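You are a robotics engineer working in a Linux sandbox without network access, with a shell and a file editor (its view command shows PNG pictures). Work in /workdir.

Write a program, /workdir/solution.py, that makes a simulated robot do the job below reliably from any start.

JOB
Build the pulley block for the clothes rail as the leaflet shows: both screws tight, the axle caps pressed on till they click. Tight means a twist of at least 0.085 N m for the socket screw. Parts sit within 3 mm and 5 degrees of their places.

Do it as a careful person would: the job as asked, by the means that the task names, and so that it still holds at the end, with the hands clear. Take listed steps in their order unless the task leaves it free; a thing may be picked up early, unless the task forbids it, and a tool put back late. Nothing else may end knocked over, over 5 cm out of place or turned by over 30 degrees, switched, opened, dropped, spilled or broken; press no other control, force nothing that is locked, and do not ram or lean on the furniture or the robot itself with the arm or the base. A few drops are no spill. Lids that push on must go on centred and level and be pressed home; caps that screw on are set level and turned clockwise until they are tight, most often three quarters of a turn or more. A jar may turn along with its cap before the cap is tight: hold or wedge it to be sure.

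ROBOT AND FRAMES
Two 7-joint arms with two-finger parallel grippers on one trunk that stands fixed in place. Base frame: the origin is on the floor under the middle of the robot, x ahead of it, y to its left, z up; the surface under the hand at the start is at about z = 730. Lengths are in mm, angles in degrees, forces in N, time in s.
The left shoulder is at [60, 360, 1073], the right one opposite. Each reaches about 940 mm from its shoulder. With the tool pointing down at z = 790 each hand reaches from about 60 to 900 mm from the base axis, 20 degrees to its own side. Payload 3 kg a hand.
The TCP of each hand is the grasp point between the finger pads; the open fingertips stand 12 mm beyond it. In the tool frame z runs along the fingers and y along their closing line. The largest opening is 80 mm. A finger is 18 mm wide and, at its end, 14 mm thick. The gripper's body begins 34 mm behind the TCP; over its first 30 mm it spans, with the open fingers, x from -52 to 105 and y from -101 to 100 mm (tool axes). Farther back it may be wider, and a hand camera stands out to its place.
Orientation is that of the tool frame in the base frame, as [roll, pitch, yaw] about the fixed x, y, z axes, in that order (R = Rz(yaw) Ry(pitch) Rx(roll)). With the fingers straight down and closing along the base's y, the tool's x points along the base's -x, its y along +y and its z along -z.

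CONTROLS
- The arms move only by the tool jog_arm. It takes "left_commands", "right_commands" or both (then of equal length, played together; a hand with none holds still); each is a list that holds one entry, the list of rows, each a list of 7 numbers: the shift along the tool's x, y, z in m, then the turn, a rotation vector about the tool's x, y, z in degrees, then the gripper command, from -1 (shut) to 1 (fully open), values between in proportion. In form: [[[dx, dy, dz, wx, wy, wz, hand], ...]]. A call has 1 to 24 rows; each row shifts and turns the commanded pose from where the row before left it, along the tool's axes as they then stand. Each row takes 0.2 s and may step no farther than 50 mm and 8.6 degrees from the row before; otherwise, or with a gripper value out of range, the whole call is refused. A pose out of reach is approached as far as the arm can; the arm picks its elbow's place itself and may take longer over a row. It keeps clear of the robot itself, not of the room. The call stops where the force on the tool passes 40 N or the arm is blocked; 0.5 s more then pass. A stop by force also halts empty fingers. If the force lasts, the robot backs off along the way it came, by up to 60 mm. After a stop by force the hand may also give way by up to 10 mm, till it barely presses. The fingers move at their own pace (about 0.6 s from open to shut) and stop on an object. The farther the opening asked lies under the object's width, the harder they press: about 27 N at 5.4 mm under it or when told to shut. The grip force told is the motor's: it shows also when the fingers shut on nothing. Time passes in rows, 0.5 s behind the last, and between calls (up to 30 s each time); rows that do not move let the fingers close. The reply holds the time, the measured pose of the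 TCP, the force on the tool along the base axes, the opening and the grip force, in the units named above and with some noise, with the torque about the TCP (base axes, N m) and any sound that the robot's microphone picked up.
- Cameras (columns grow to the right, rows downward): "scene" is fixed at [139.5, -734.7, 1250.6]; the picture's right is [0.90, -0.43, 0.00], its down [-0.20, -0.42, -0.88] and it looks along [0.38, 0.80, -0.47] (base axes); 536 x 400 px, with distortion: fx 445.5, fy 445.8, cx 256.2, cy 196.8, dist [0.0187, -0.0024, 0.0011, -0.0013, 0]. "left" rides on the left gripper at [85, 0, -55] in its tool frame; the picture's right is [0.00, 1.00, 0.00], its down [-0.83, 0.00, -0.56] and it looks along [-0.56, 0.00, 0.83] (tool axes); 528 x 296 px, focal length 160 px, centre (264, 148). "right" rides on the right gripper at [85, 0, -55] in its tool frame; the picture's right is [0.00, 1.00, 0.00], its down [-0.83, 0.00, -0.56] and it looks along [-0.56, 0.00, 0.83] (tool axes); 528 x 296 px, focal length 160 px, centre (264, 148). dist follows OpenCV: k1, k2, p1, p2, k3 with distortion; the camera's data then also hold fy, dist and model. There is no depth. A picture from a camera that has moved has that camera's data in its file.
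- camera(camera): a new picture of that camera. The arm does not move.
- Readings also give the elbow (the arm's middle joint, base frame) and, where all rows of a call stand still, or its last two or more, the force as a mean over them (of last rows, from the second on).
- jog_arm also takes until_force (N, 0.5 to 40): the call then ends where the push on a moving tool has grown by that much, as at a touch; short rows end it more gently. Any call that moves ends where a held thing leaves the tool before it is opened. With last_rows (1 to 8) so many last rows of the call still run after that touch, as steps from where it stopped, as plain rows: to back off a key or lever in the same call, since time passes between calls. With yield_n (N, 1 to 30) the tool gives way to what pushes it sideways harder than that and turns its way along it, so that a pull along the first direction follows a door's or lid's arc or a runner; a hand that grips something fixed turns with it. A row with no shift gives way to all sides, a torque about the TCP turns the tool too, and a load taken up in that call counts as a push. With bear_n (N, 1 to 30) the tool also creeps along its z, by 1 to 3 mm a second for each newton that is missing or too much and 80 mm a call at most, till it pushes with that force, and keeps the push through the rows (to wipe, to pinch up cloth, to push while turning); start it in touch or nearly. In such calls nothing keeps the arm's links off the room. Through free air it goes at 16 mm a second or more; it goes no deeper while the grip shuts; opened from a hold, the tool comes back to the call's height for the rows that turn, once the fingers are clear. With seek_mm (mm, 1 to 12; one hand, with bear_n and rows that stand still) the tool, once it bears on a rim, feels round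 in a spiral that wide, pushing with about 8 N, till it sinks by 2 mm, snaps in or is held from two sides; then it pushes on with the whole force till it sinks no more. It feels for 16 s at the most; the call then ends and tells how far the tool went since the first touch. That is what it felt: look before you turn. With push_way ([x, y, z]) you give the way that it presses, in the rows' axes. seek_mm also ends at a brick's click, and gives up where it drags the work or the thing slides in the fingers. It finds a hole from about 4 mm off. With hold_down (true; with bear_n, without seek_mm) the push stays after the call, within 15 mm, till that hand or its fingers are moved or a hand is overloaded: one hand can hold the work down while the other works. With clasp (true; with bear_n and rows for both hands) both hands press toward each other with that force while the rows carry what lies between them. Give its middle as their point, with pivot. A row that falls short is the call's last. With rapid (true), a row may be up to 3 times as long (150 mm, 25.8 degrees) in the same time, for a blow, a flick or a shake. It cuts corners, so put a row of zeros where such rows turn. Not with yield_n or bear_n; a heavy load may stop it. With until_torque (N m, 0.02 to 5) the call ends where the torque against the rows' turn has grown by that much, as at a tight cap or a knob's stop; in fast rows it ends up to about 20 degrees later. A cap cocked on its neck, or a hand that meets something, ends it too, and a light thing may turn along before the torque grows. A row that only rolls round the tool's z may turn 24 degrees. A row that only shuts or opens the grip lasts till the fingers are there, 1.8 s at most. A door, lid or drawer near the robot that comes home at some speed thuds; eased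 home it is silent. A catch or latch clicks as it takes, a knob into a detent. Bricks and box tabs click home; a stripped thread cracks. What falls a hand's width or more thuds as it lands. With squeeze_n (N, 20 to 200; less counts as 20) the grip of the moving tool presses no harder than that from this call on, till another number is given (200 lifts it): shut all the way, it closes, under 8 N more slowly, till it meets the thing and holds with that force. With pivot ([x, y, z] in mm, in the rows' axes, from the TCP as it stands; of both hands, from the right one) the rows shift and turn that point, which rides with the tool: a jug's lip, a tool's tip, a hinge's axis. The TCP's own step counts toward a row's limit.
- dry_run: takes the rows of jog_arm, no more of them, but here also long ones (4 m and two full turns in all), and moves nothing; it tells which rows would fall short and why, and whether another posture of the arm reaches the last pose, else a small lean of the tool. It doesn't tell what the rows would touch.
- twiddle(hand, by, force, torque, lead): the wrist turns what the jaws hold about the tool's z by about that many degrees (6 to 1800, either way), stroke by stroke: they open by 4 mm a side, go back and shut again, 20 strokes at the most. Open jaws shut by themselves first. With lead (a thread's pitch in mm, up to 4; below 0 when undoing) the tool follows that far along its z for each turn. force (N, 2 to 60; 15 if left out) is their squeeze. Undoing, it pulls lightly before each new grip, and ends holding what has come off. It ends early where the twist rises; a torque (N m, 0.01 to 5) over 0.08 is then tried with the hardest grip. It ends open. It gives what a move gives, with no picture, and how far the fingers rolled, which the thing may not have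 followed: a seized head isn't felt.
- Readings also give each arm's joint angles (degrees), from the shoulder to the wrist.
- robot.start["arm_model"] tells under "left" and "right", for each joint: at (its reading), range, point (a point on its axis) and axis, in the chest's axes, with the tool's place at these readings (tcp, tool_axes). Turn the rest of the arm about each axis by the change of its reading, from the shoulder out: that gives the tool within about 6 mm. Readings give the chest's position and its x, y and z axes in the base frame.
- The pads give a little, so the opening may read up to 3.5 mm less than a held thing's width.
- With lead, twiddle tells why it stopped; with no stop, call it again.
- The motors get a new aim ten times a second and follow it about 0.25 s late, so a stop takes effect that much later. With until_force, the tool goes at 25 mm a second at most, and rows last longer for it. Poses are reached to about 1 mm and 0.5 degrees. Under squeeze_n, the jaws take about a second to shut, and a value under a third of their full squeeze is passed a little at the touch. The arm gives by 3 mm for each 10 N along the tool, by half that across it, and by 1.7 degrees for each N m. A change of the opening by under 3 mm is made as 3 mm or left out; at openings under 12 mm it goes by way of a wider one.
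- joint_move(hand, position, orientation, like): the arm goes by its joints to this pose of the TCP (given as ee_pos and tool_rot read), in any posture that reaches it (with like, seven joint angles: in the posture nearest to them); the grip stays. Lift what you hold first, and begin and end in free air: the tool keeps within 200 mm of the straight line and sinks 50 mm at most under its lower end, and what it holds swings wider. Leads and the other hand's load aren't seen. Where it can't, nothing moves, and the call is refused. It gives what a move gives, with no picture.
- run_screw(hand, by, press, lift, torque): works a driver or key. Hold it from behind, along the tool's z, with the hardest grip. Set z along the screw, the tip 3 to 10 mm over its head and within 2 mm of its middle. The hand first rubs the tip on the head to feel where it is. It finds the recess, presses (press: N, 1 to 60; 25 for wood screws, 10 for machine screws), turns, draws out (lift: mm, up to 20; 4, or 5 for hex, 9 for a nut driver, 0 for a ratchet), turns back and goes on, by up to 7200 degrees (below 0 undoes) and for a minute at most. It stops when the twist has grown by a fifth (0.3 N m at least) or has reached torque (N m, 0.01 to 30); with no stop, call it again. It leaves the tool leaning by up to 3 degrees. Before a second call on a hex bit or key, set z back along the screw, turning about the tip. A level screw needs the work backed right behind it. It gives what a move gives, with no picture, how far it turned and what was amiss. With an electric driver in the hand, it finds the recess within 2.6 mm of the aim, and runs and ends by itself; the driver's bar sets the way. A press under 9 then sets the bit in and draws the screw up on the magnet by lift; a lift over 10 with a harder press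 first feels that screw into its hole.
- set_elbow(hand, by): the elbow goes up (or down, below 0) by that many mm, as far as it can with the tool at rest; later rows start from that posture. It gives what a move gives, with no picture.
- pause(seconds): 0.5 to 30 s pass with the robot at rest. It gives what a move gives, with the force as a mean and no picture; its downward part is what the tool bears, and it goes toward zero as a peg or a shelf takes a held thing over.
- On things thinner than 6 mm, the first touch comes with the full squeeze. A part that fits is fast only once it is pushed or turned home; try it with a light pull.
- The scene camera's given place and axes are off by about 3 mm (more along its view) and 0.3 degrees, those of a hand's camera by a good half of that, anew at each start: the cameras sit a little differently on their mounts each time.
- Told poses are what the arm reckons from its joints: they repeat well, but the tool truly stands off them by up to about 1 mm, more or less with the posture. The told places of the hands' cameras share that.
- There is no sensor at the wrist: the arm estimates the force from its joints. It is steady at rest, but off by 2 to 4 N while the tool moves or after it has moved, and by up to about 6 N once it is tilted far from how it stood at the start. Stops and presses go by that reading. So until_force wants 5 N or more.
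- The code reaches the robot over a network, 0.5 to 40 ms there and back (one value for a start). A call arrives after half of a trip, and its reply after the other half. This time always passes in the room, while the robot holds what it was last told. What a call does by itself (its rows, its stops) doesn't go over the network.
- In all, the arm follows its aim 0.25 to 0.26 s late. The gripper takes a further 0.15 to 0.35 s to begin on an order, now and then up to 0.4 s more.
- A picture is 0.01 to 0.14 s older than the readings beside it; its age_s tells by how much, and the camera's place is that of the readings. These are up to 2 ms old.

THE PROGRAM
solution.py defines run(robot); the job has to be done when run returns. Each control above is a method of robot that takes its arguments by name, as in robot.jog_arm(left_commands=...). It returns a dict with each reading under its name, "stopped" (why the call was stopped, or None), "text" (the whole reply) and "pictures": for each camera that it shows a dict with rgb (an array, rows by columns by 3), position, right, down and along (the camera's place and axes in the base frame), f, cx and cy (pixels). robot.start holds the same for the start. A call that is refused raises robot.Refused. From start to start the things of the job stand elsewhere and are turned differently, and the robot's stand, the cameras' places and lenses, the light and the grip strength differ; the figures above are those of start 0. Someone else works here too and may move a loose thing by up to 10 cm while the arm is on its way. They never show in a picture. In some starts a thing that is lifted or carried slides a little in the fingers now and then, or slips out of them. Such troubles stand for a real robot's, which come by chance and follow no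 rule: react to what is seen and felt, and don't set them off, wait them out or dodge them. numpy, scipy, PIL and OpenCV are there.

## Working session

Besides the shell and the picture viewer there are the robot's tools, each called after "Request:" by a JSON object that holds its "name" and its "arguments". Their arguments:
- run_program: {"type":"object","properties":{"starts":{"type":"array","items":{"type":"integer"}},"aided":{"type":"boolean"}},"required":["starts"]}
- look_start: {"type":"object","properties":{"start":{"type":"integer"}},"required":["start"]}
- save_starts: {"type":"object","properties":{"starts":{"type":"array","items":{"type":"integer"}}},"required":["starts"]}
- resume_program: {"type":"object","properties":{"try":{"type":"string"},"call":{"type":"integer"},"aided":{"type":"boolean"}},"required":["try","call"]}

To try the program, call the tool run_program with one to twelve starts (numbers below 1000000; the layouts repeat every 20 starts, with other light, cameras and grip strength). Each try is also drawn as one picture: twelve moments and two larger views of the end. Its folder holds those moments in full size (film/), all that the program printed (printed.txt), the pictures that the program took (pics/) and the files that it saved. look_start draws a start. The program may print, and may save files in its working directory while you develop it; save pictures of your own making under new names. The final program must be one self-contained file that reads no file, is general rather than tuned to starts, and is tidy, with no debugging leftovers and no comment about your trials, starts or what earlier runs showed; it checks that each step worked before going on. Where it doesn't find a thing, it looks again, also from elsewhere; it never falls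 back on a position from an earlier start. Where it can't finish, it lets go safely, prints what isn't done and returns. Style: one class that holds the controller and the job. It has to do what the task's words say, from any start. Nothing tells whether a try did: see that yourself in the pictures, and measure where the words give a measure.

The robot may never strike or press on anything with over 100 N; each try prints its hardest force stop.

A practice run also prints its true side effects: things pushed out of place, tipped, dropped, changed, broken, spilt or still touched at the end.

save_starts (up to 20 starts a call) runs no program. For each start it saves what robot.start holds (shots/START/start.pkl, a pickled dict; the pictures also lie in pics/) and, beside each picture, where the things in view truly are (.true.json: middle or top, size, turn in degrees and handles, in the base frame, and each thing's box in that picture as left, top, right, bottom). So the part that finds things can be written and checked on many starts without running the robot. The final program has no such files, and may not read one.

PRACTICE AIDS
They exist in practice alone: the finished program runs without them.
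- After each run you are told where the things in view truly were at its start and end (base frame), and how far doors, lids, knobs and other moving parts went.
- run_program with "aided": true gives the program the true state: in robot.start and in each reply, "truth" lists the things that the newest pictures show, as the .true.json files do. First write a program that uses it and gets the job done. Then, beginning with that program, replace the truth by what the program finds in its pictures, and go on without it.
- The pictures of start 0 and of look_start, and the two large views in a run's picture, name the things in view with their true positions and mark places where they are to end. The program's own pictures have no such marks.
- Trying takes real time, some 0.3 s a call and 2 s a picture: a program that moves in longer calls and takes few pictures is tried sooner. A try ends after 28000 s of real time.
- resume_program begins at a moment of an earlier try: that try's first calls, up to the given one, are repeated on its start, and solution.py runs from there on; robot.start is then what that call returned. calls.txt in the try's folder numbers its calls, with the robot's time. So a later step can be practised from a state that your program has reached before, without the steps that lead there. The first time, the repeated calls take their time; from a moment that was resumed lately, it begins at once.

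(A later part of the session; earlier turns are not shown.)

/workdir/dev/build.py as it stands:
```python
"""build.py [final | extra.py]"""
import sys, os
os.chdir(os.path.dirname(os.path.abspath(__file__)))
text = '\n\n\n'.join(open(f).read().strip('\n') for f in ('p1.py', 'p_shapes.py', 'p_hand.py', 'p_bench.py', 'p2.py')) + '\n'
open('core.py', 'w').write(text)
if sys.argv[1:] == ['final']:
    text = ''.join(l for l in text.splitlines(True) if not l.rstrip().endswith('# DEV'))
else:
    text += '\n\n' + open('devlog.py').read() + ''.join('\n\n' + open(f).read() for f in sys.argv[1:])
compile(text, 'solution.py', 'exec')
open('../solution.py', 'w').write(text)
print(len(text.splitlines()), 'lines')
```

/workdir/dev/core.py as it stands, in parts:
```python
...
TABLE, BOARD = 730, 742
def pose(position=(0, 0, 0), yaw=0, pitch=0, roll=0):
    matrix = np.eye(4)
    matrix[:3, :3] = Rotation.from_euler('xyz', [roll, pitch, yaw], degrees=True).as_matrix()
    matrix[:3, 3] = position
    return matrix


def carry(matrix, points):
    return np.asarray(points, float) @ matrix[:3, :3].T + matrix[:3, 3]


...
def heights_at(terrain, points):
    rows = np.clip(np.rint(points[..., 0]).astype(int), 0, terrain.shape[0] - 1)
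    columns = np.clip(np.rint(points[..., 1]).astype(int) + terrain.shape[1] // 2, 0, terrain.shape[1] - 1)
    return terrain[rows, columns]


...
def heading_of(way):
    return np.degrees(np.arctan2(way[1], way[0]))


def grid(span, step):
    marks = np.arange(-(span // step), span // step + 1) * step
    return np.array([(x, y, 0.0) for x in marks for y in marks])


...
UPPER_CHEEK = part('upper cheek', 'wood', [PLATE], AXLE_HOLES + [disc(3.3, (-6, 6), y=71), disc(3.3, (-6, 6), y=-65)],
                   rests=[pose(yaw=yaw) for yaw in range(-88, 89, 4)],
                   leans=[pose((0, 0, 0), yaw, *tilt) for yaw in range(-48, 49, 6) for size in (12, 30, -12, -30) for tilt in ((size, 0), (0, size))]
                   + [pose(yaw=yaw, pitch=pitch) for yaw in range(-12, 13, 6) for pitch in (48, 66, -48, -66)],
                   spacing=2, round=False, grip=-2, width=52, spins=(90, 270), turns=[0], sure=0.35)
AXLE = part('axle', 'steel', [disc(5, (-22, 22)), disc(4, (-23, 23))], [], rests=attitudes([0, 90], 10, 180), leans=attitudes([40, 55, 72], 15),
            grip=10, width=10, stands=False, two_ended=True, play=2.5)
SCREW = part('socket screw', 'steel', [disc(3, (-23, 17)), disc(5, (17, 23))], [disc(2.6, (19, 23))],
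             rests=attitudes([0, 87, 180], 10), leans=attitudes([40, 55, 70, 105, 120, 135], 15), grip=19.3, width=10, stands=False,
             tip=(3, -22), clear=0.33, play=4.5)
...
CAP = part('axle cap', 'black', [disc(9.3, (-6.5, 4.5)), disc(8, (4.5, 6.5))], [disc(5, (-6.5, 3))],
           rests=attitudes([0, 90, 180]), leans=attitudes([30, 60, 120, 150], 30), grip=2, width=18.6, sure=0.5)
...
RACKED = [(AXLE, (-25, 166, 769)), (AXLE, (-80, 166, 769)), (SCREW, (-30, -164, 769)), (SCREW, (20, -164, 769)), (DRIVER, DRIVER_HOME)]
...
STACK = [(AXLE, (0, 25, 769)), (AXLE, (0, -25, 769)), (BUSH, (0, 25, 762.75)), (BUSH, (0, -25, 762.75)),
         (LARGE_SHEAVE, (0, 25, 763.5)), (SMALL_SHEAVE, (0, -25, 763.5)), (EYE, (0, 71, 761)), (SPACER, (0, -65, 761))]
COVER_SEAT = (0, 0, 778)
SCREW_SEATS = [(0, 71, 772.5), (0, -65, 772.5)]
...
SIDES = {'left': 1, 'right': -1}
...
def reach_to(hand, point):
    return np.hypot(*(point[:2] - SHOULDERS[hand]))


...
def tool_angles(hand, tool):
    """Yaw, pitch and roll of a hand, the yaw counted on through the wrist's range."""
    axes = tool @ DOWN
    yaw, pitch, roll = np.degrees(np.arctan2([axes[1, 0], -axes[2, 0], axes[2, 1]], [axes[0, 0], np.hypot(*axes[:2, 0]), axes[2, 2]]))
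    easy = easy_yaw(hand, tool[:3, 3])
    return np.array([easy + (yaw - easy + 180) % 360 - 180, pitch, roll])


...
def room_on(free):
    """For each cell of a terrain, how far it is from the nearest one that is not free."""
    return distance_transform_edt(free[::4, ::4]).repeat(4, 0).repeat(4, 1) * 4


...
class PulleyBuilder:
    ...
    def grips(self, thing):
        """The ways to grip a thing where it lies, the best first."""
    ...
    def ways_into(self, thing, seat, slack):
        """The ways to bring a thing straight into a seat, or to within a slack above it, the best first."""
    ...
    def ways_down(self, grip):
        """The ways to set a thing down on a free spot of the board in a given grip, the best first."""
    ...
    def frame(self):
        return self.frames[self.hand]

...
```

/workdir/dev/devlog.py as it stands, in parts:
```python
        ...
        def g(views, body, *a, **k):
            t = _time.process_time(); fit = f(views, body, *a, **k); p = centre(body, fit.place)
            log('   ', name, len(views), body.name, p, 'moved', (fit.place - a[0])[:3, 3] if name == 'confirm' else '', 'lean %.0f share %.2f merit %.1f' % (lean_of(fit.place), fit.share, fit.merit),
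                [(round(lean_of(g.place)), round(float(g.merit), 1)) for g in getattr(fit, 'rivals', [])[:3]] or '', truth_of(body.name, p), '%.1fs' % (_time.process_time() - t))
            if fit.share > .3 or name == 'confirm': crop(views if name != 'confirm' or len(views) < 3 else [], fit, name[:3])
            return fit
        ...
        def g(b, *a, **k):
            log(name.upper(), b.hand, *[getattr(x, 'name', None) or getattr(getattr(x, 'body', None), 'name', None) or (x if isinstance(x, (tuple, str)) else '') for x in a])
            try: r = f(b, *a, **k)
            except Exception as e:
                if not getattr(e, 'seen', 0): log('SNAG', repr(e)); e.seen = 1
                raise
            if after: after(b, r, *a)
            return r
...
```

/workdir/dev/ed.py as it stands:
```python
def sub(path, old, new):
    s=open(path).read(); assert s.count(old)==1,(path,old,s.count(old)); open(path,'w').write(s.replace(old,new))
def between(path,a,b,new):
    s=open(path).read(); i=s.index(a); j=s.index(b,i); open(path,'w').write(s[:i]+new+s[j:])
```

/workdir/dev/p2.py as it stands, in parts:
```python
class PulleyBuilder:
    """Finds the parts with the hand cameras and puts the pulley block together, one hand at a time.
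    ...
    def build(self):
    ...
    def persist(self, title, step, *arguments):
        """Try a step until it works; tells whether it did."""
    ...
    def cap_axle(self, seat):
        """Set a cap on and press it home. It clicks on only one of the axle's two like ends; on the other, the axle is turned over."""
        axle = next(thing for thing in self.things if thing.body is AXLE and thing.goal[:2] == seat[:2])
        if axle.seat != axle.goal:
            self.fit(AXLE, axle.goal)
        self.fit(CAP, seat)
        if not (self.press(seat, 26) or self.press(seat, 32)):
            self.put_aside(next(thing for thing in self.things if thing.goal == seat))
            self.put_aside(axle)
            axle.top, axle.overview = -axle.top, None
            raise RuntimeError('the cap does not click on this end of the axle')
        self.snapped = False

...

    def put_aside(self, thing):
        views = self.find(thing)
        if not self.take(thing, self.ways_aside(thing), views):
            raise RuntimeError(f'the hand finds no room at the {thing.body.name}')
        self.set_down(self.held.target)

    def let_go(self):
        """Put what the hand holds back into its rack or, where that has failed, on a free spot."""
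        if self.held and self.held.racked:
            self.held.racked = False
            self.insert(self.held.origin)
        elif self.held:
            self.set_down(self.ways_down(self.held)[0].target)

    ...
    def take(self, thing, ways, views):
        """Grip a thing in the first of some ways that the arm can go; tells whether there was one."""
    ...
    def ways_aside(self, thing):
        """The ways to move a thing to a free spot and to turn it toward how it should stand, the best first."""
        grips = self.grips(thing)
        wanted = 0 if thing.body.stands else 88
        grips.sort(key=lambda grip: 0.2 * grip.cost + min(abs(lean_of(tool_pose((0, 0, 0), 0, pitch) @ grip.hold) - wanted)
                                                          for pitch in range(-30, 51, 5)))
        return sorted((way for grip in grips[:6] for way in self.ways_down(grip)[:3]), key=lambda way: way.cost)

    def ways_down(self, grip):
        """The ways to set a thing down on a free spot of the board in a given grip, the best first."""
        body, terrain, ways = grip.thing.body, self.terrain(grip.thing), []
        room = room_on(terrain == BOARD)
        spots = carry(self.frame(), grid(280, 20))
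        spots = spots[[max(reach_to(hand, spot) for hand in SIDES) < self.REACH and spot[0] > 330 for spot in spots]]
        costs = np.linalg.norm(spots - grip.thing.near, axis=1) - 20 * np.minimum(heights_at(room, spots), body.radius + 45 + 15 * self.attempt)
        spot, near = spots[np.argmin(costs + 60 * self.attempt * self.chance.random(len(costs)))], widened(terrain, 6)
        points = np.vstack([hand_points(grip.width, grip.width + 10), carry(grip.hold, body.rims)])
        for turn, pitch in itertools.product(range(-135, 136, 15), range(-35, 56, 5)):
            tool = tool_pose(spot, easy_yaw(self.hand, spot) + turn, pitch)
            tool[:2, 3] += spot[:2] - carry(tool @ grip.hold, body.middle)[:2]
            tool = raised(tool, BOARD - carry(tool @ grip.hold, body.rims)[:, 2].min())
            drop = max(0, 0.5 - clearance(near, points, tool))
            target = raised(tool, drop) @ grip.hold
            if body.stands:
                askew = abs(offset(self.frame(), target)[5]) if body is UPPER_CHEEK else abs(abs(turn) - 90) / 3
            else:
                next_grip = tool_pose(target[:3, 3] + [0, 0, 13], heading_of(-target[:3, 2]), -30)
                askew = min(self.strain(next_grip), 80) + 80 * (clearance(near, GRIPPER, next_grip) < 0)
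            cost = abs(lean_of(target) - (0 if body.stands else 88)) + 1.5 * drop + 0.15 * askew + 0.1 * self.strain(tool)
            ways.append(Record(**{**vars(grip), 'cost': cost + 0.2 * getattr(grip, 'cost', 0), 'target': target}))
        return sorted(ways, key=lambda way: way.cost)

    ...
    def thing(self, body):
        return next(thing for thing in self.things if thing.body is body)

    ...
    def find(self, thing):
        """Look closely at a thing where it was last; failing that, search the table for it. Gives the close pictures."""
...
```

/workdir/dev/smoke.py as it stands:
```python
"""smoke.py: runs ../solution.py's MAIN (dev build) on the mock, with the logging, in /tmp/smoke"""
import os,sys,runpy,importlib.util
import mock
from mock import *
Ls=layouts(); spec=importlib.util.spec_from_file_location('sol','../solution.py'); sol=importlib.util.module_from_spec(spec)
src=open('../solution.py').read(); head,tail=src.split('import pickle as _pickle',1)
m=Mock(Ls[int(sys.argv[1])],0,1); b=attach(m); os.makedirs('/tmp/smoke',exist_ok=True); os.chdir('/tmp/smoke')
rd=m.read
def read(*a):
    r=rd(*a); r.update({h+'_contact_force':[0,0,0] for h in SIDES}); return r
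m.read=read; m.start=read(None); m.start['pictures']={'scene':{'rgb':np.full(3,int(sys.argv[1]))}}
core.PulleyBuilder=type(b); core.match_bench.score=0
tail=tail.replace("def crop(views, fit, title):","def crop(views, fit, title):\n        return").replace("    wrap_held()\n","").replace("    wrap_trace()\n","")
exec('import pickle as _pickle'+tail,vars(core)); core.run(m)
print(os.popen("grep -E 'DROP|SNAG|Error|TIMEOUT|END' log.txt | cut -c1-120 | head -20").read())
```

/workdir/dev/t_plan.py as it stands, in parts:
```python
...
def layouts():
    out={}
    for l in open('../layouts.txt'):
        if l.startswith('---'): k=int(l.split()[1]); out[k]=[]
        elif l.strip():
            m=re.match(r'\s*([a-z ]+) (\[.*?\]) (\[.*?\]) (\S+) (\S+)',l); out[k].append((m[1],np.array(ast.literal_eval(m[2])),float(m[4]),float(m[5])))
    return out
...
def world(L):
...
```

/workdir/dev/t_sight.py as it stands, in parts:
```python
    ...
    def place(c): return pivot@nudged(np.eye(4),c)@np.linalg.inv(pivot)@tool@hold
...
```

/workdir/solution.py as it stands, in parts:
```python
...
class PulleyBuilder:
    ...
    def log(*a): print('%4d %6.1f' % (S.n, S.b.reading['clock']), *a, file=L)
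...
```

```bash
cd /workdir/dev; cat > /tmp/e.py <<'E'
from ed import *
sub('p2.py', """            self.put_aside(axle)
            axle.top, axle.overview = -axle.top, None
""", """            self.put_aside(axle, turn=180)
""")
between('p2.py', "    def put_aside(self, thing):", "    def let_go(self):", '''    def put_aside(self, thing, turn=0):
        """Take a thing out of the block and put it on a free spot; with a turn of 180, its other end counts as its top."""
        views = self.find(thing)
        if not self.take(thing, self.ways_aside(thing), views):
            raise RuntimeError(f'the hand finds no room at the {thing.body.name}')
        self.held.hold, thing.overview = self.held.hold @ pose(pitch=turn), None
        self.let_go()

''')
E
PYTHONPATH=. python3 /tmp/e.py; cat > x_flip.py <<'E'
LIMIT = 2000
PulleyBuilder.ATTEMPTS = 7
def MAIN(b):
    prepare = b.prepare
    def flip():
        prepare()
        for axle in [t for t in b.things if t.body is AXLE]:
            axle.goal = axle.home
            try:
                views = b.find(axle); b.take(axle, b.ways_aside(axle), views)
                b.held.racked = False; b.held.hold = b.held.hold @ pose(pitch=180); b.let_go()
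            except RuntimeError as e: print('drill', e); b.let_go()
            b.persist('drill rack', b.fit, AXLE, axle.home)
        for axle in [t for t in b.things if t.body is AXLE]: axle.goal = axle.overview = None
    b.prepare = flip
    b.tighten = lambda seat: None
    b.overlook = lambda thing: None
    b.build()
E
python3 build.py x_flip.py; NOCLICK=1 timeout 560 python3 smoke.py 5; grep -E "PUT_ASIDE|ways|PRESS| FIT " /tmp/smoke/log.txt | cut -c1-150 | sed -n '1,12p;36,70p'
```

```text
1593 lines
Trying to cap an axle: the cap does not click on this end of the axle
Trying to cap an axle: the axle does not come to stand upright
Trying to cap an axle: the axle does not come to stand upright
Trying to cap an axle: the axle does not come to stand upright
Trying to cap an axle: the axle does not come to stand upright
Trying to cap an axle: the axle does not come to stand upright
Trying to cap an axle: the axle does not come to stand upright
Not done: cap an axle; cap an axle
 353  695.0 SNAG RuntimeError('the axle does not come to stand upright')
 408  785.4 SNAG RuntimeError('the axle does not come to stand upright')
 463  873.4 SNAG RuntimeError('the axle does not come to stand upright')
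 518  961.8 SNAG RuntimeError('the axle does not come to stand upright')
 573 1052.6 SNAG RuntimeError('the axle does not come to stand upright')
 628 1141.8 SNAG RuntimeError('the axle does not come to stand upright')
 630 1147.2 END cpu 68

  15   30.6   ways 18 ('cost 21', array([-120.,  -40.,    0.]), array([-131.4,   40. ,   -0. ]), 'lean 80')
  20   42.7 FIT left axle (-25, 166, 769)
  27   54.9   ways 38 ('cost 57', array([-131.4,   50. ,   -0. ]), array([-120.,  -40.,   -0.]), 'lean 0')
  43   83.6   ways 18 ('cost 21', array([-90., -40.,  -0.]), array([18.6, 40. , -0. ]), 'lean 80')
  47   92.0 FIT left axle (-80, 166, 769)
  54  104.0   ways 25 ('cost 53', array([-86.4, -20. ,   0. ]), array([-90.,  70.,   0.]), 'lean 0')
  64  123.8 FIT left axle (0, 25, 769)
  70  132.7   ways 760 ('cost 0', array([-60.,  -0.,   0.]), array([-60.,  -0.,   0.]), 'lean 0')
  78  144.1 FIT left axle (0, -25, 769)
  84  154.2   ways 760 ('cost 0', array([-75.,  -0.,   0.]), array([-75.,  -0.,   0.]), 'lean 0')
  92  166.0 FIT left flanged bush (0, 25, 762.75)
  98  176.9   ways 760 ('cost 0', array([-80.,  -0.,   0.]), array([-75.,  -0.,   0.]), 'lean 0')
 286  575.9 PUT_ASIDE left axle
 293  586.1   ways 18 ('cost 18', array([-105.,  -35.,    0.]), array([-145.1,   45. ,    0. ]), 'lean 80')
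 297  594.5 FIT left axle (0, 25, 769)
 300  601.0   ways 0 []
 304  608.1   ways 18 ('cost 8', array([-130.1,   -0. ,    0. ]), array([-123.9,   -0. ,    0. ]), 'lean 90')
 312  627.5   ways 0 []
 316  633.0   ways 18 ('cost 8', array([56.1,  0. , -0. ]), array([-49.8,  -0. ,   0. ]), 'lean 90')
 323  648.5   ways 0 []
 327  653.6   ways 18 ('cost 8', array([130.2,  -0. ,   0. ]), array([115.2,  -0. ,  -0. ]), 'lean 90')
 334  664.7   ways 0 []
 338  671.0   ways 18 ('cost 8', array([115.2,  -0. ,   0. ]), array([115.2,   0. ,  -0. ]), 'lean 90')
 345  682.1   ways 0 []
 349  688.8   ways 18 ('cost 8', array([115.2,  -0. ,   0. ]), array([108.,  -0.,  -0.]), 'lean 90')
 353  695.0 FIT right axle (0, 25, 769)
 356  700.3   ways 0 []
 360  706.6   ways 18 ('cost 8', array([108.,  -0.,   0.]), array([108.,  -0.,   0.]), 'lean 90')
 367  717.9   ways 0 []
 371  724.2   ways 18 ('cost 8', array([108.,  -0.,   0.]), array([108.,  -0.,   0.]), 'lean 90')
 378  734.9   ways 0 []
 382  740.4   ways 18 ('cost 8', array([108.,  -0.,   0.]), array([130.2,  -0. ,   0. ]), 'lean 90')
 389  752.9   ways 0 []
 393  760.4   ways 18 ('cost 9', array([130.2,  -5. ,   0. ]), array([115.2,  -5. ,  -0. ]), 'lean 90')
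 400  772.3   ways 0 []
 404  779.4   ways 18 ('cost 8', array([115.2,  -0. ,   0. ]), array([100.2,  -0. ,  -0. ]), 'lean 90')
 408  785.4 FIT right axle (0, 25, 769)
 411  790.7   ways 0 []
 415  796.2   ways 18 ('cost 9', array([100.2,  -0. ,   0. ]), array([100.2,  -0. ,  -0. ]), 'lean 90')
 422  807.3   ways 0 []
 426  812.4   ways 18 ('cost 8', array([100.2,  -0. ,   0. ]), array([118.3,  -0. ,   0. ]), 'lean 90')
 433  823.7   ways 0 []
 437  829.6   ways 18 ('cost 9', array([118.3,  -0. ,   0. ]), array([115.2,   0. ,   0. ]), 'lean 90')
 444  841.3   ways 0 []
 448  848.4   ways 18 ('cost 9', array([115.2,  -0. ,   0. ]), array([130.2,  -0. ,  -0. ]), 'lean 90')
 455  860.3   ways 0 []
 459  867.4   ways 18 ('cost 9', array([130.2,  -0. ,   0. ]), array([115.2,  -0. ,  -0. ]), 'lean 90')
```

```bash
cd /workdir/dev; cat t_plan.py | head -30; cat > t_flip.py <<'E'
import core,sys
from t_plan import *
Ls=layouts()
for k in range(0,20,2):
    b=world(Ls[k]); F=b.frame(); b.attempt=1
    seats=list(STACK)+[(UPPER_CHEEK,COVER_SEAT)]+[(SCREW,(*q[:2],767)) for q in SCREW_SEATS]
    for body,seat in seats:
        t=next(t for t in b.things if t.body is body and t.goal is None); t.goal=t.seat=seat; t.place=F@pose(seat); t.near=t.place[:3,3]
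    out=[]
    for axle in [t for t in b.things if t.body is AXLE]:
        b.hand='left' if axle.goal[1]>0 else 'right'
        keep=axle.place
        w=b.ways_aside(axle)[0]; w.hold=w.hold@pose(pitch=180); tg=b.ways_down(w)[0].target
        z=tg[:3,2]; axle.place=pose([*tg[:2,3],747],heading_of(z),90); axle.near=axle.place[:3,3]; axle.top=z
        r=[]
        for h in SIDES:
            b.hand=h
            r+=[h,[len(b.ways_into(axle,s,8)) for s in (RACKED[0][1],RACKED[1][1],axle.goal)]]
        out.append((carry(np.linalg.inv(F),axle.near).round()[:2],r)); axle.place=keep; axle.near=keep[:3,3]; axle.top=keep[:3,2]
    print(k,out,flush=True)
E
timeout 560 python3 t_flip.py
```

```text
from rp import *
import re,sys,ast
def layouts():
    out={}
    for l in open('../layouts.txt'):
        if l.startswith('---'): k=int(l.split()[1]); out[k]=[]
        elif l.strip():
            m=re.match(r'\s*([a-z ]+) (\[.*?\]) (\[.*?\]) (\S+) (\S+)',l); out[k].append((m[1],np.array(ast.literal_eval(m[2])),float(m[4]),float(m[5])))
    return out
class R:
    Refused=ValueError
    start={h+k:v for h in SIDES for k,v in (('_ee_pos',[400,300*SIDES[h],1000]),('_tool_rot',[180,0,180]),('_width',80))}
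def world(L):
    b=PulleyBuilder(R()); b.attempt=0; c=[t for t in L if t[0]=='lower cheek'][0][1]; F=pose((c[0],c[1]-2,0)); b.frames={h:F for h in SIDES}; b.furnish()
    for n,c,yaw,tilt in L:
        th=next((t for t in b.things if t.body.name==n and t.place is None),None)
        if th:
            c=c.copy()
            if n=='hanging eye': c[:2]+=16.25*np.array([np.cos(np.radians(yaw)),np.sin(np.radians(yaw))])
            h=-th.body.solids[:,5].min()
            if tilt==0: c[2]=min((730+h,742+h),key=lambda z:abs(z-c[2]))
            th.place=pose(c,yaw+90,tilt if tilt in(90,180) else 0); th.near=c; th.tilt=tilt
    return b
if __name__=='__main__':
  for k,L in layouts().items():
    b=world(L); out=[]; t0=time.time()
    for body,seat in STACK+[(SCREW,s) for s in SCREW_SEATS]+[(CAP,s) for s in CAP_SEATS]+[(DRIVER,RACKED[-1][1])]:
        th=next(t for t in b.things if t.body is body and not t.fitted)
        b.hand=min(SIDES,key=lambda h:reach_to(h,th.near))
        w=b.ways_into(th,seat,0) if lean_of(th.place)<5 else []; tag=''
0 [(array([-120.,    0.]), ['left', [0, 0, 0], 'right', [0, 0, 0]]), (array([-120.,  -20.]), ['left', [0, 0, 0], 'right', [0, 0, 0]])]
2 [(array([-120.,  -80.]), ['left', [0, 0, 0], 'right', [0, 0, 0]]), (array([-120.,  -40.]), ['left', [0, 0, 0], 'right', [0, 0, 0]])]
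4 [(array([-120.,   40.]), ['left', [0, 0, 0], 'right', [0, 0, 0]]), (array([-120.,  -40.]), ['left', [0, 0, 0], 'right', [0, 0, 0]])]
6 [(array([-120.,   60.]), ['left', [0, 0, 0], 'right', [0, 0, 0]]), (array([-120.,   40.]), ['left', [0, 0, 0], 'right', [0, 0, 0]])]
8 [(array([-120.,   60.]), ['left', [0, 0, 0], 'right', [0, 0, 0]]), (array([-120.,   20.]), ['left', [0, 0, 0], 'right', [0, 0, 0]])]
10 [(array([-120.,  -60.]), ['left', [0, 0, 0], 'right', [0, 0, 0]]), (array([-120.,  -20.]), ['left', [0, 0, 0], 'right', [0, 0, 0]])]
12 [(array([-120.,  -60.]), ['left', [0, 0, 0], 'right', [0, 0, 0]]), (array([-120.,  -40.]), ['left', [0, 0, 0], 'right', [0, 0, 0]])]
14 [(array([-120.,   40.]), ['left', [0, 0, 0], 'right', [0, 0, 0]]), (array([-120.,   40.]), ['left', [0, 0, 0], 'right', [0, 0, 0]])]
16 [(array([-120.,   20.]), ['left', [0, 0, 0], 'right', [0, 0, 0]]), (array([-120.,   60.]), ['left', [0, 0, 0], 'right', [0, 0, 0]])]
18 [(array([-120.,   60.]), ['left', [0, 0, 0], 'right', [0, 0, 0]]), (array([-120.,   40.]), ['left', [0, 0, 0], 'right', [0, 0, 0]])]
```

```bash
cd /workdir/dev; cat > t_flip.py <<'E'
import core,sys
from t_plan import *
Ls=layouts()
for k in (0,6):
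    b=world(Ls[k]); F=b.frame(); b.attempt=1
    seats=list(STACK)+[(UPPER_CHEEK,COVER_SEAT)]+[(SCREW,(*q[:2],767)) for q in SCREW_SEATS]
    for body,seat in seats:
        t=next(t for t in b.things if t.body is body and t.goal is None); t.goal=t.seat=seat; t.place=F@pose(seat); t.near=t.place[:3,3]
    for axle in [t for t in b.things if t.body is AXLE]:
        b.hand='left' if axle.goal[1]>0 else 'right'
        keep=axle.place
        w=b.ways_aside(axle)[0]; w.hold=w.hold@pose(pitch=180); wd=b.ways_down(w)[0]; tg=wd.target
        z=tg[:3,2]; axle.place=pose([*tg[:2,3],747],heading_of(z),90); axle.near=axle.place[:3,3]; axle.top=z
        print(k,b.hand,'spot',axle.near,'z',z,'cost',wd.cost, 'fit z',axle.place[:3,2])
        for h in SIDES:
            b.hand=h; G=b.grips(axle)
            print('  ',h,len(G),sorted({tuple(np.round(tool_angles(h,g.tool)[:2])) for g in G})[::4],[len(b.ways_into(axle,s,8)) for s in (RACKED[0][1],RACKED[1][1],axle.goal)],[len(b.ways_into(axle,s,20)) for s in (RACKED[0][1],RACKED[1][1],axle.goal)])
        axle.place=keep; axle.near=keep[:3,3]; axle.top=keep[:3,2]
E
timeout 560 python3 t_flip.py | sed 's/np.float64//g' | cut -c1-330; grep -n "def heading_of" -A3 p1.py; grep -n "def pose" -A8 p1.py
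```

```text
0 left spot [355.  -1. 747.] z [ 0.4  0.9 -0.1] cost 27.912647295583444 fit z [0.4 0.9 0. ]
   left 15 [((-111.0), (-5.0)), ((-111.0), (15.0)), ((-111.0), (35.0))] [0, 0, 0] [0, 0, 0]
   right 9 [((69.0), (-20.0)), ((69.0), (0.0))] [0, 0, 0] [0, 0, 0]
0 right spot [355. -21. 747.] z [ 0.6 -0.8 -0.2] cost 33.85661386585624 fit z [ 0.6 -0.8  0. ]
   left 24 [((-236.0), (-5.0)), ((-236.0), (15.0)), ((-56.0), (-10.0))] [0, 0, 0] [0, 0, 0]
   right 24 [((124.0), (-5.0)), ((124.0), (15.0)), ((124.0), (35.0))] [0, 0, 0] [0, 0, 0]
6 left spot [405.  59. 747.] z [ 0.4  0.9 -0.2] cost 33.18192069372159 fit z [0.4 0.9 0. ]
   left 18 [((-116.0), (-5.0)), ((-116.0), (15.0)), ((-116.0), (35.0))] [0, 0, 0] [0, 0, 0]
   right 10 [((64.0), (-20.0)), ((64.0), (0.0))] [0, 0, 0] [0, 0, 0]
6 right spot [405.  59. 747.] z [ 0.8 -0.6 -0.2] cost 33.891711970078745 fit z [ 0.8 -0.6  0. ]
   left 34 [((-219.0), (-5.0)), ((-219.0), (15.0)), ((-39.0), (-10.0)), ((-39.0), (10.0)), ((-39.0), (30.0))] [0, 0, 0] [0, 0, 0]
   right 48 [((-39.0), (-30.0)), ((-39.0), (-10.0)), ((-39.0), (10.0)), ((-39.0), (30.0)), ((141.0), (-0.0)), ((141.0), (20.0)), ((141.0), (40.0))] [0, 0, 0] [0, 0, 0]
263:def heading_of(way):
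264-    return np.degrees(np.arctan2(way[1], way[0]))
265-
266-
15:def pose(position=(0, 0, 0), yaw=0, pitch=0, roll=0):
16-    matrix = np.eye(4)
17-    matrix[:3, :3] = Rotation.from_euler('xyz', [roll, pitch, yaw], degrees=True).as_matrix()
18-    matrix[:3, 3] = position
19-    return matrix
20-
21-
22-def carry(matrix, points):
23-    return np.asarray(points, float) @ matrix[:3, :3].T + matrix[:3, 3]
```

```bash
cd /workdir/dev; cat > t_flip.py <<'E'
import core,sys
from t_plan import *
Ls=layouts()
for k in (0,6):
    b=world(Ls[k]); F=b.frame(); b.attempt=0
    seats=list(STACK)+[(UPPER_CHEEK,COVER_SEAT)]+[(SCREW,(*q[:2],767)) for q in SCREW_SEATS]
    for body,seat in seats:
        t=next(t for t in b.things if t.body is body and t.goal is None); t.goal=t.seat=seat; t.place=F@pose(seat); t.near=t.place[:3,3]
    print([ (t.body.name,carry(np.linalg.inv(F),t.near).round()[:2]) for t in b.things if t.body is CAP], F[:2,3])
    axle=b.thing(AXLE); b.hand='left'
    for spot in (-140,60),(-150,-60),(-160,220),(80,180),(70,230):
        row=[]
        for hd in range(0,360,45):
            axle.place=F@pose([*spot,747],hd,90); axle.near=axle.place[:3,3]; axle.top=axle.place[:3,2]
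            row.append('%d:%s'%(hd,'/'.join(str(len(b.ways_into(axle,s,8))) for s in (RACKED[0][1],RACKED[1][1],axle.goal))))
        print(k,spot,*row,flush=True)
E
timeout 560 python3 t_flip.py | sed 's/np.float64//g' | cut -c1-330
```

```text
[('axle cap', array([-169., -114.])), ('axle cap', array([   8., -208.]))] [475.  -1.]
0 (-140, 60) 0:0/0/0 45:1/3/0 90:4/13/0 135:1/3/0 180:8/27/0 225:8/27/0 270:2/2/0 315:1/3/0
0 (-150, -60) 0:1/1/0 45:5/17/0 90:1/3/0 135:1/3/0 180:14/46/0 225:0/0/0 270:1/1/0 315:3/10/0
0 (-160, 220) 0:9/28/0 45:12/41/0 90:14/46/0 135:0/0/0 180:0/0/0 225:14/46/0 270:0/0/0 315:0/0/0
0 (80, 180) 0:0/0/0 45:3/10/0 90:12/41/0 135:1/3/0 180:0/0/0 225:0/0/0 270:1/1/0 315:0/0/0
0 (70, 230) 0:0/0/0 45:5/17/0 90:14/46/0 135:1/3/0 180:1/3/0 225:1/3/0 270:1/1/0 315:0/0/0
[('axle cap', array([-125., -216.])), ('axle cap', array([-173.,  -64.]))] [525.  -1.]
6 (-140, 60) 0:0/0/0 45:2/3/0 90:13/27/0 135:2/3/0 180:7/13/0 225:13/27/0 270:2/2/0 315:2/3/0
6 (-150, -60) 0:1/1/0 45:5/10/0 90:0/0/0 135:0/0/0 180:7/12/0 225:0/0/0 270:0/0/0 315:2/3/0
6 (-160, 220) 0:14/28/0 45:18/41/0 90:21/46/0 135:2/3/0 180:2/3/0 225:21/46/0 270:0/0/0 315:0/0/0
6 (80, 180) 0:0/0/0 45:6/10/0 90:18/41/0 135:2/3/0 180:0/0/0 225:0/0/0 270:1/1/0 315:0/0/0
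6 (70, 230) 0:0/0/0 45:9/17/0 90:21/46/0 135:2/3/0 180:2/3/0 225:2/3/0 270:1/1/0 315:0/0/0
```

```bash
cd /workdir/dev; cat > /tmp/e.py <<'E'
from ed import *
sub('p2.py', """        room = room_on(terrain == BOARD)
        spots = carry(self.frame(), grid(280, 20))
        spots = spots[[max(reach_to(hand, spot) for hand in SIDES) < self.REACH and spot[0] > 330 for spot in spots]]
        costs = np.linalg.norm(spots - grip.thing.near, axis=1) - 20 * np.minimum(heights_at(room, spots), body.radius + 45 + 15 * self.attempt)
        spot, near""", """        spots = carry(self.frame(), grid(280, 20))
        spots = spots[[max(reach_to(hand, spot) for hand in SIDES) < self.REACH and spot[0] > 330 for spot in spots]]
        room, elbow_room = (heights_at(room_on(free), spots) for free in (terrain == BOARD, terrain < BOARD + 35))
        costs = np.linalg.norm(spots - grip.thing.near, axis=1)
        if body.stands:
            costs -= 20 * np.minimum(room, body.radius + 45 + 15 * self.attempt)
        else:
            costs -= 20 * np.minimum(room, body.radius + 30) + 8 * np.minimum(elbow_room, 150)
        spot, near""")
sub('p2.py', """            self.put_aside(axle, turn=180)
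""", """            self.put_aside(axle, turn=180)
            axle.home = RACKED[1][1]
""")
E
PYTHONPATH=. python3 /tmp/e.py; python3 build.py x_flip.py; sed -i 's#/tmp/smoke#/tmp/smoke"+sys.argv[1]+"#g; s#\x27/tmp/smoke"+sys.argv\[1\]+"\x27#\x27/tmp/smoke\x27+sys.argv[1]#g' smoke.py; grep -n "tmp/smoke" smoke.py | cut -c1-200; for k in 5 0 6 12; do echo $k; done | xargs -P2 -I{} sh -c 'NOCLICK=1 timeout 280 python3 smoke.py {} > /tmp/s{}.txt 2>&1'; for k in 5 0 6 12; do echo == $k; tail -4 /tmp/s$k.txt; grep -E "PUT_ASIDE|ways" /tmp/smoke$k/log.txt | sed -n '/PUT_ASIDE/,$p' | awk '{printf "%s ", ($3=="ways") ? $4 : $5}'; echo; done
```

```text
1598 lines
1:"""smoke.py: runs ../solution.py's MAIN (dev build) on the mock, with the logging, in /tmp/smoke"+sys.argv[1]+""""
7:m=Mock(Ls[int(sys.argv[1])],0,1); b=attach(m); os.makedirs('/tmp/smoke'+sys.argv[1],exist_ok=True); os.chdir('/tmp/smoke'+sys.argv[1])
== 5
  File "/workdir/dev/smoke.py", line 1
    """smoke.py: runs ../solution.py's MAIN (dev build) on the mock, with the logging, in /tmp/smoke"+sys.argv[1]+""""
                                                                                                                     ^
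SyntaxError: unterminated string literal (detected at line 1)

== 0
  File "/workdir/dev/smoke.py", line 1
    """smoke.py: runs ../solution.py's MAIN (dev build) on the mock, with the logging, in /tmp/smoke"+sys.argv[1]+""""
                                                                                                                     ^
SyntaxError: unterminated string literal (detected at line 1)

== 6
  File "/workdir/dev/smoke.py", line 1
    """smoke.py: runs ../solution.py's MAIN (dev build) on the mock, with the logging, in /tmp/smoke"+sys.argv[1]+""""
                                                                                                                     ^
SyntaxError: unterminated string literal (detected at line 1)

== 12
  File "/workdir/dev/smoke.py", line 1
    """smoke.py: runs ../solution.py's MAIN (dev build) on the mock, with the logging, in /tmp/smoke"+sys.argv[1]+""""
                                                                                                                     ^
SyntaxError: unterminated string literal (detected at line 1)
grep: /tmp/smoke5/log.txt: No such file or directory
grep: /tmp/smoke0/log.txt: No such file or directory
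grep: /tmp/smoke6/log.txt: No such file or directory
grep: /tmp/smoke12/log.txt: No such file or directory
```

```bash
cd /workdir/dev; sed -i '1s/.*/# smoke.py LAYOUT: runs ..\/solution.py MAIN (dev build) on the mock, log in \/tmp\/smokeLAYOUT/' smoke.py; cat > sm.sh <<'E'
for k in "$@"; do echo $k; done | xargs -P2 -I{} sh -c 'NOCLICK=1 timeout 280 python3 smoke.py {} > /tmp/s{}.txt 2>&1'; for k in "$@"; do echo == $k; tail -4 /tmp/s$k.txt; grep -E "PUT_ASIDE|ways" /tmp/smoke$k/log.txt | sed -n '/PUT_ASIDE/,$p' | awk '{printf "%s ", ($3=="ways") ? $4 : $5 $6}'; echo; done
E
sh sm.sh 5 0 6 12
```

```text
== 5
Trying to cap an axle: the cap does not click on this end of the axle
The pulley block is built.
 436  826.3 END cpu 34

axlecap 18 axle 18 26 760 760 760 axlecap 18 axle 18 46 760 760 
== 0
Trying to cap an axle: the cap does not click on this end of the axle
The pulley block is built.
 444  822.2 END cpu 35

axlecap 18 axle 18 0 18 39 800 800 800 axlecap 18 axle 18 64 760 800 
== 6
Trying to cap an axle: the cap does not click on this end of the axle
The pulley block is built.
 441  822.3 END cpu 35

axlecap 18 axle 18 0 18 28 800 800 800 axlecap 18 axle 18 51 800 800 
== 12
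Trying to cap an axle: the cap does not click on this end of the axle
The pulley block is built.
 437  832.4 END cpu 34

axlecap 18 axle 18 26 800 800 760 axlecap 18 axle 18 48 760 760 
```

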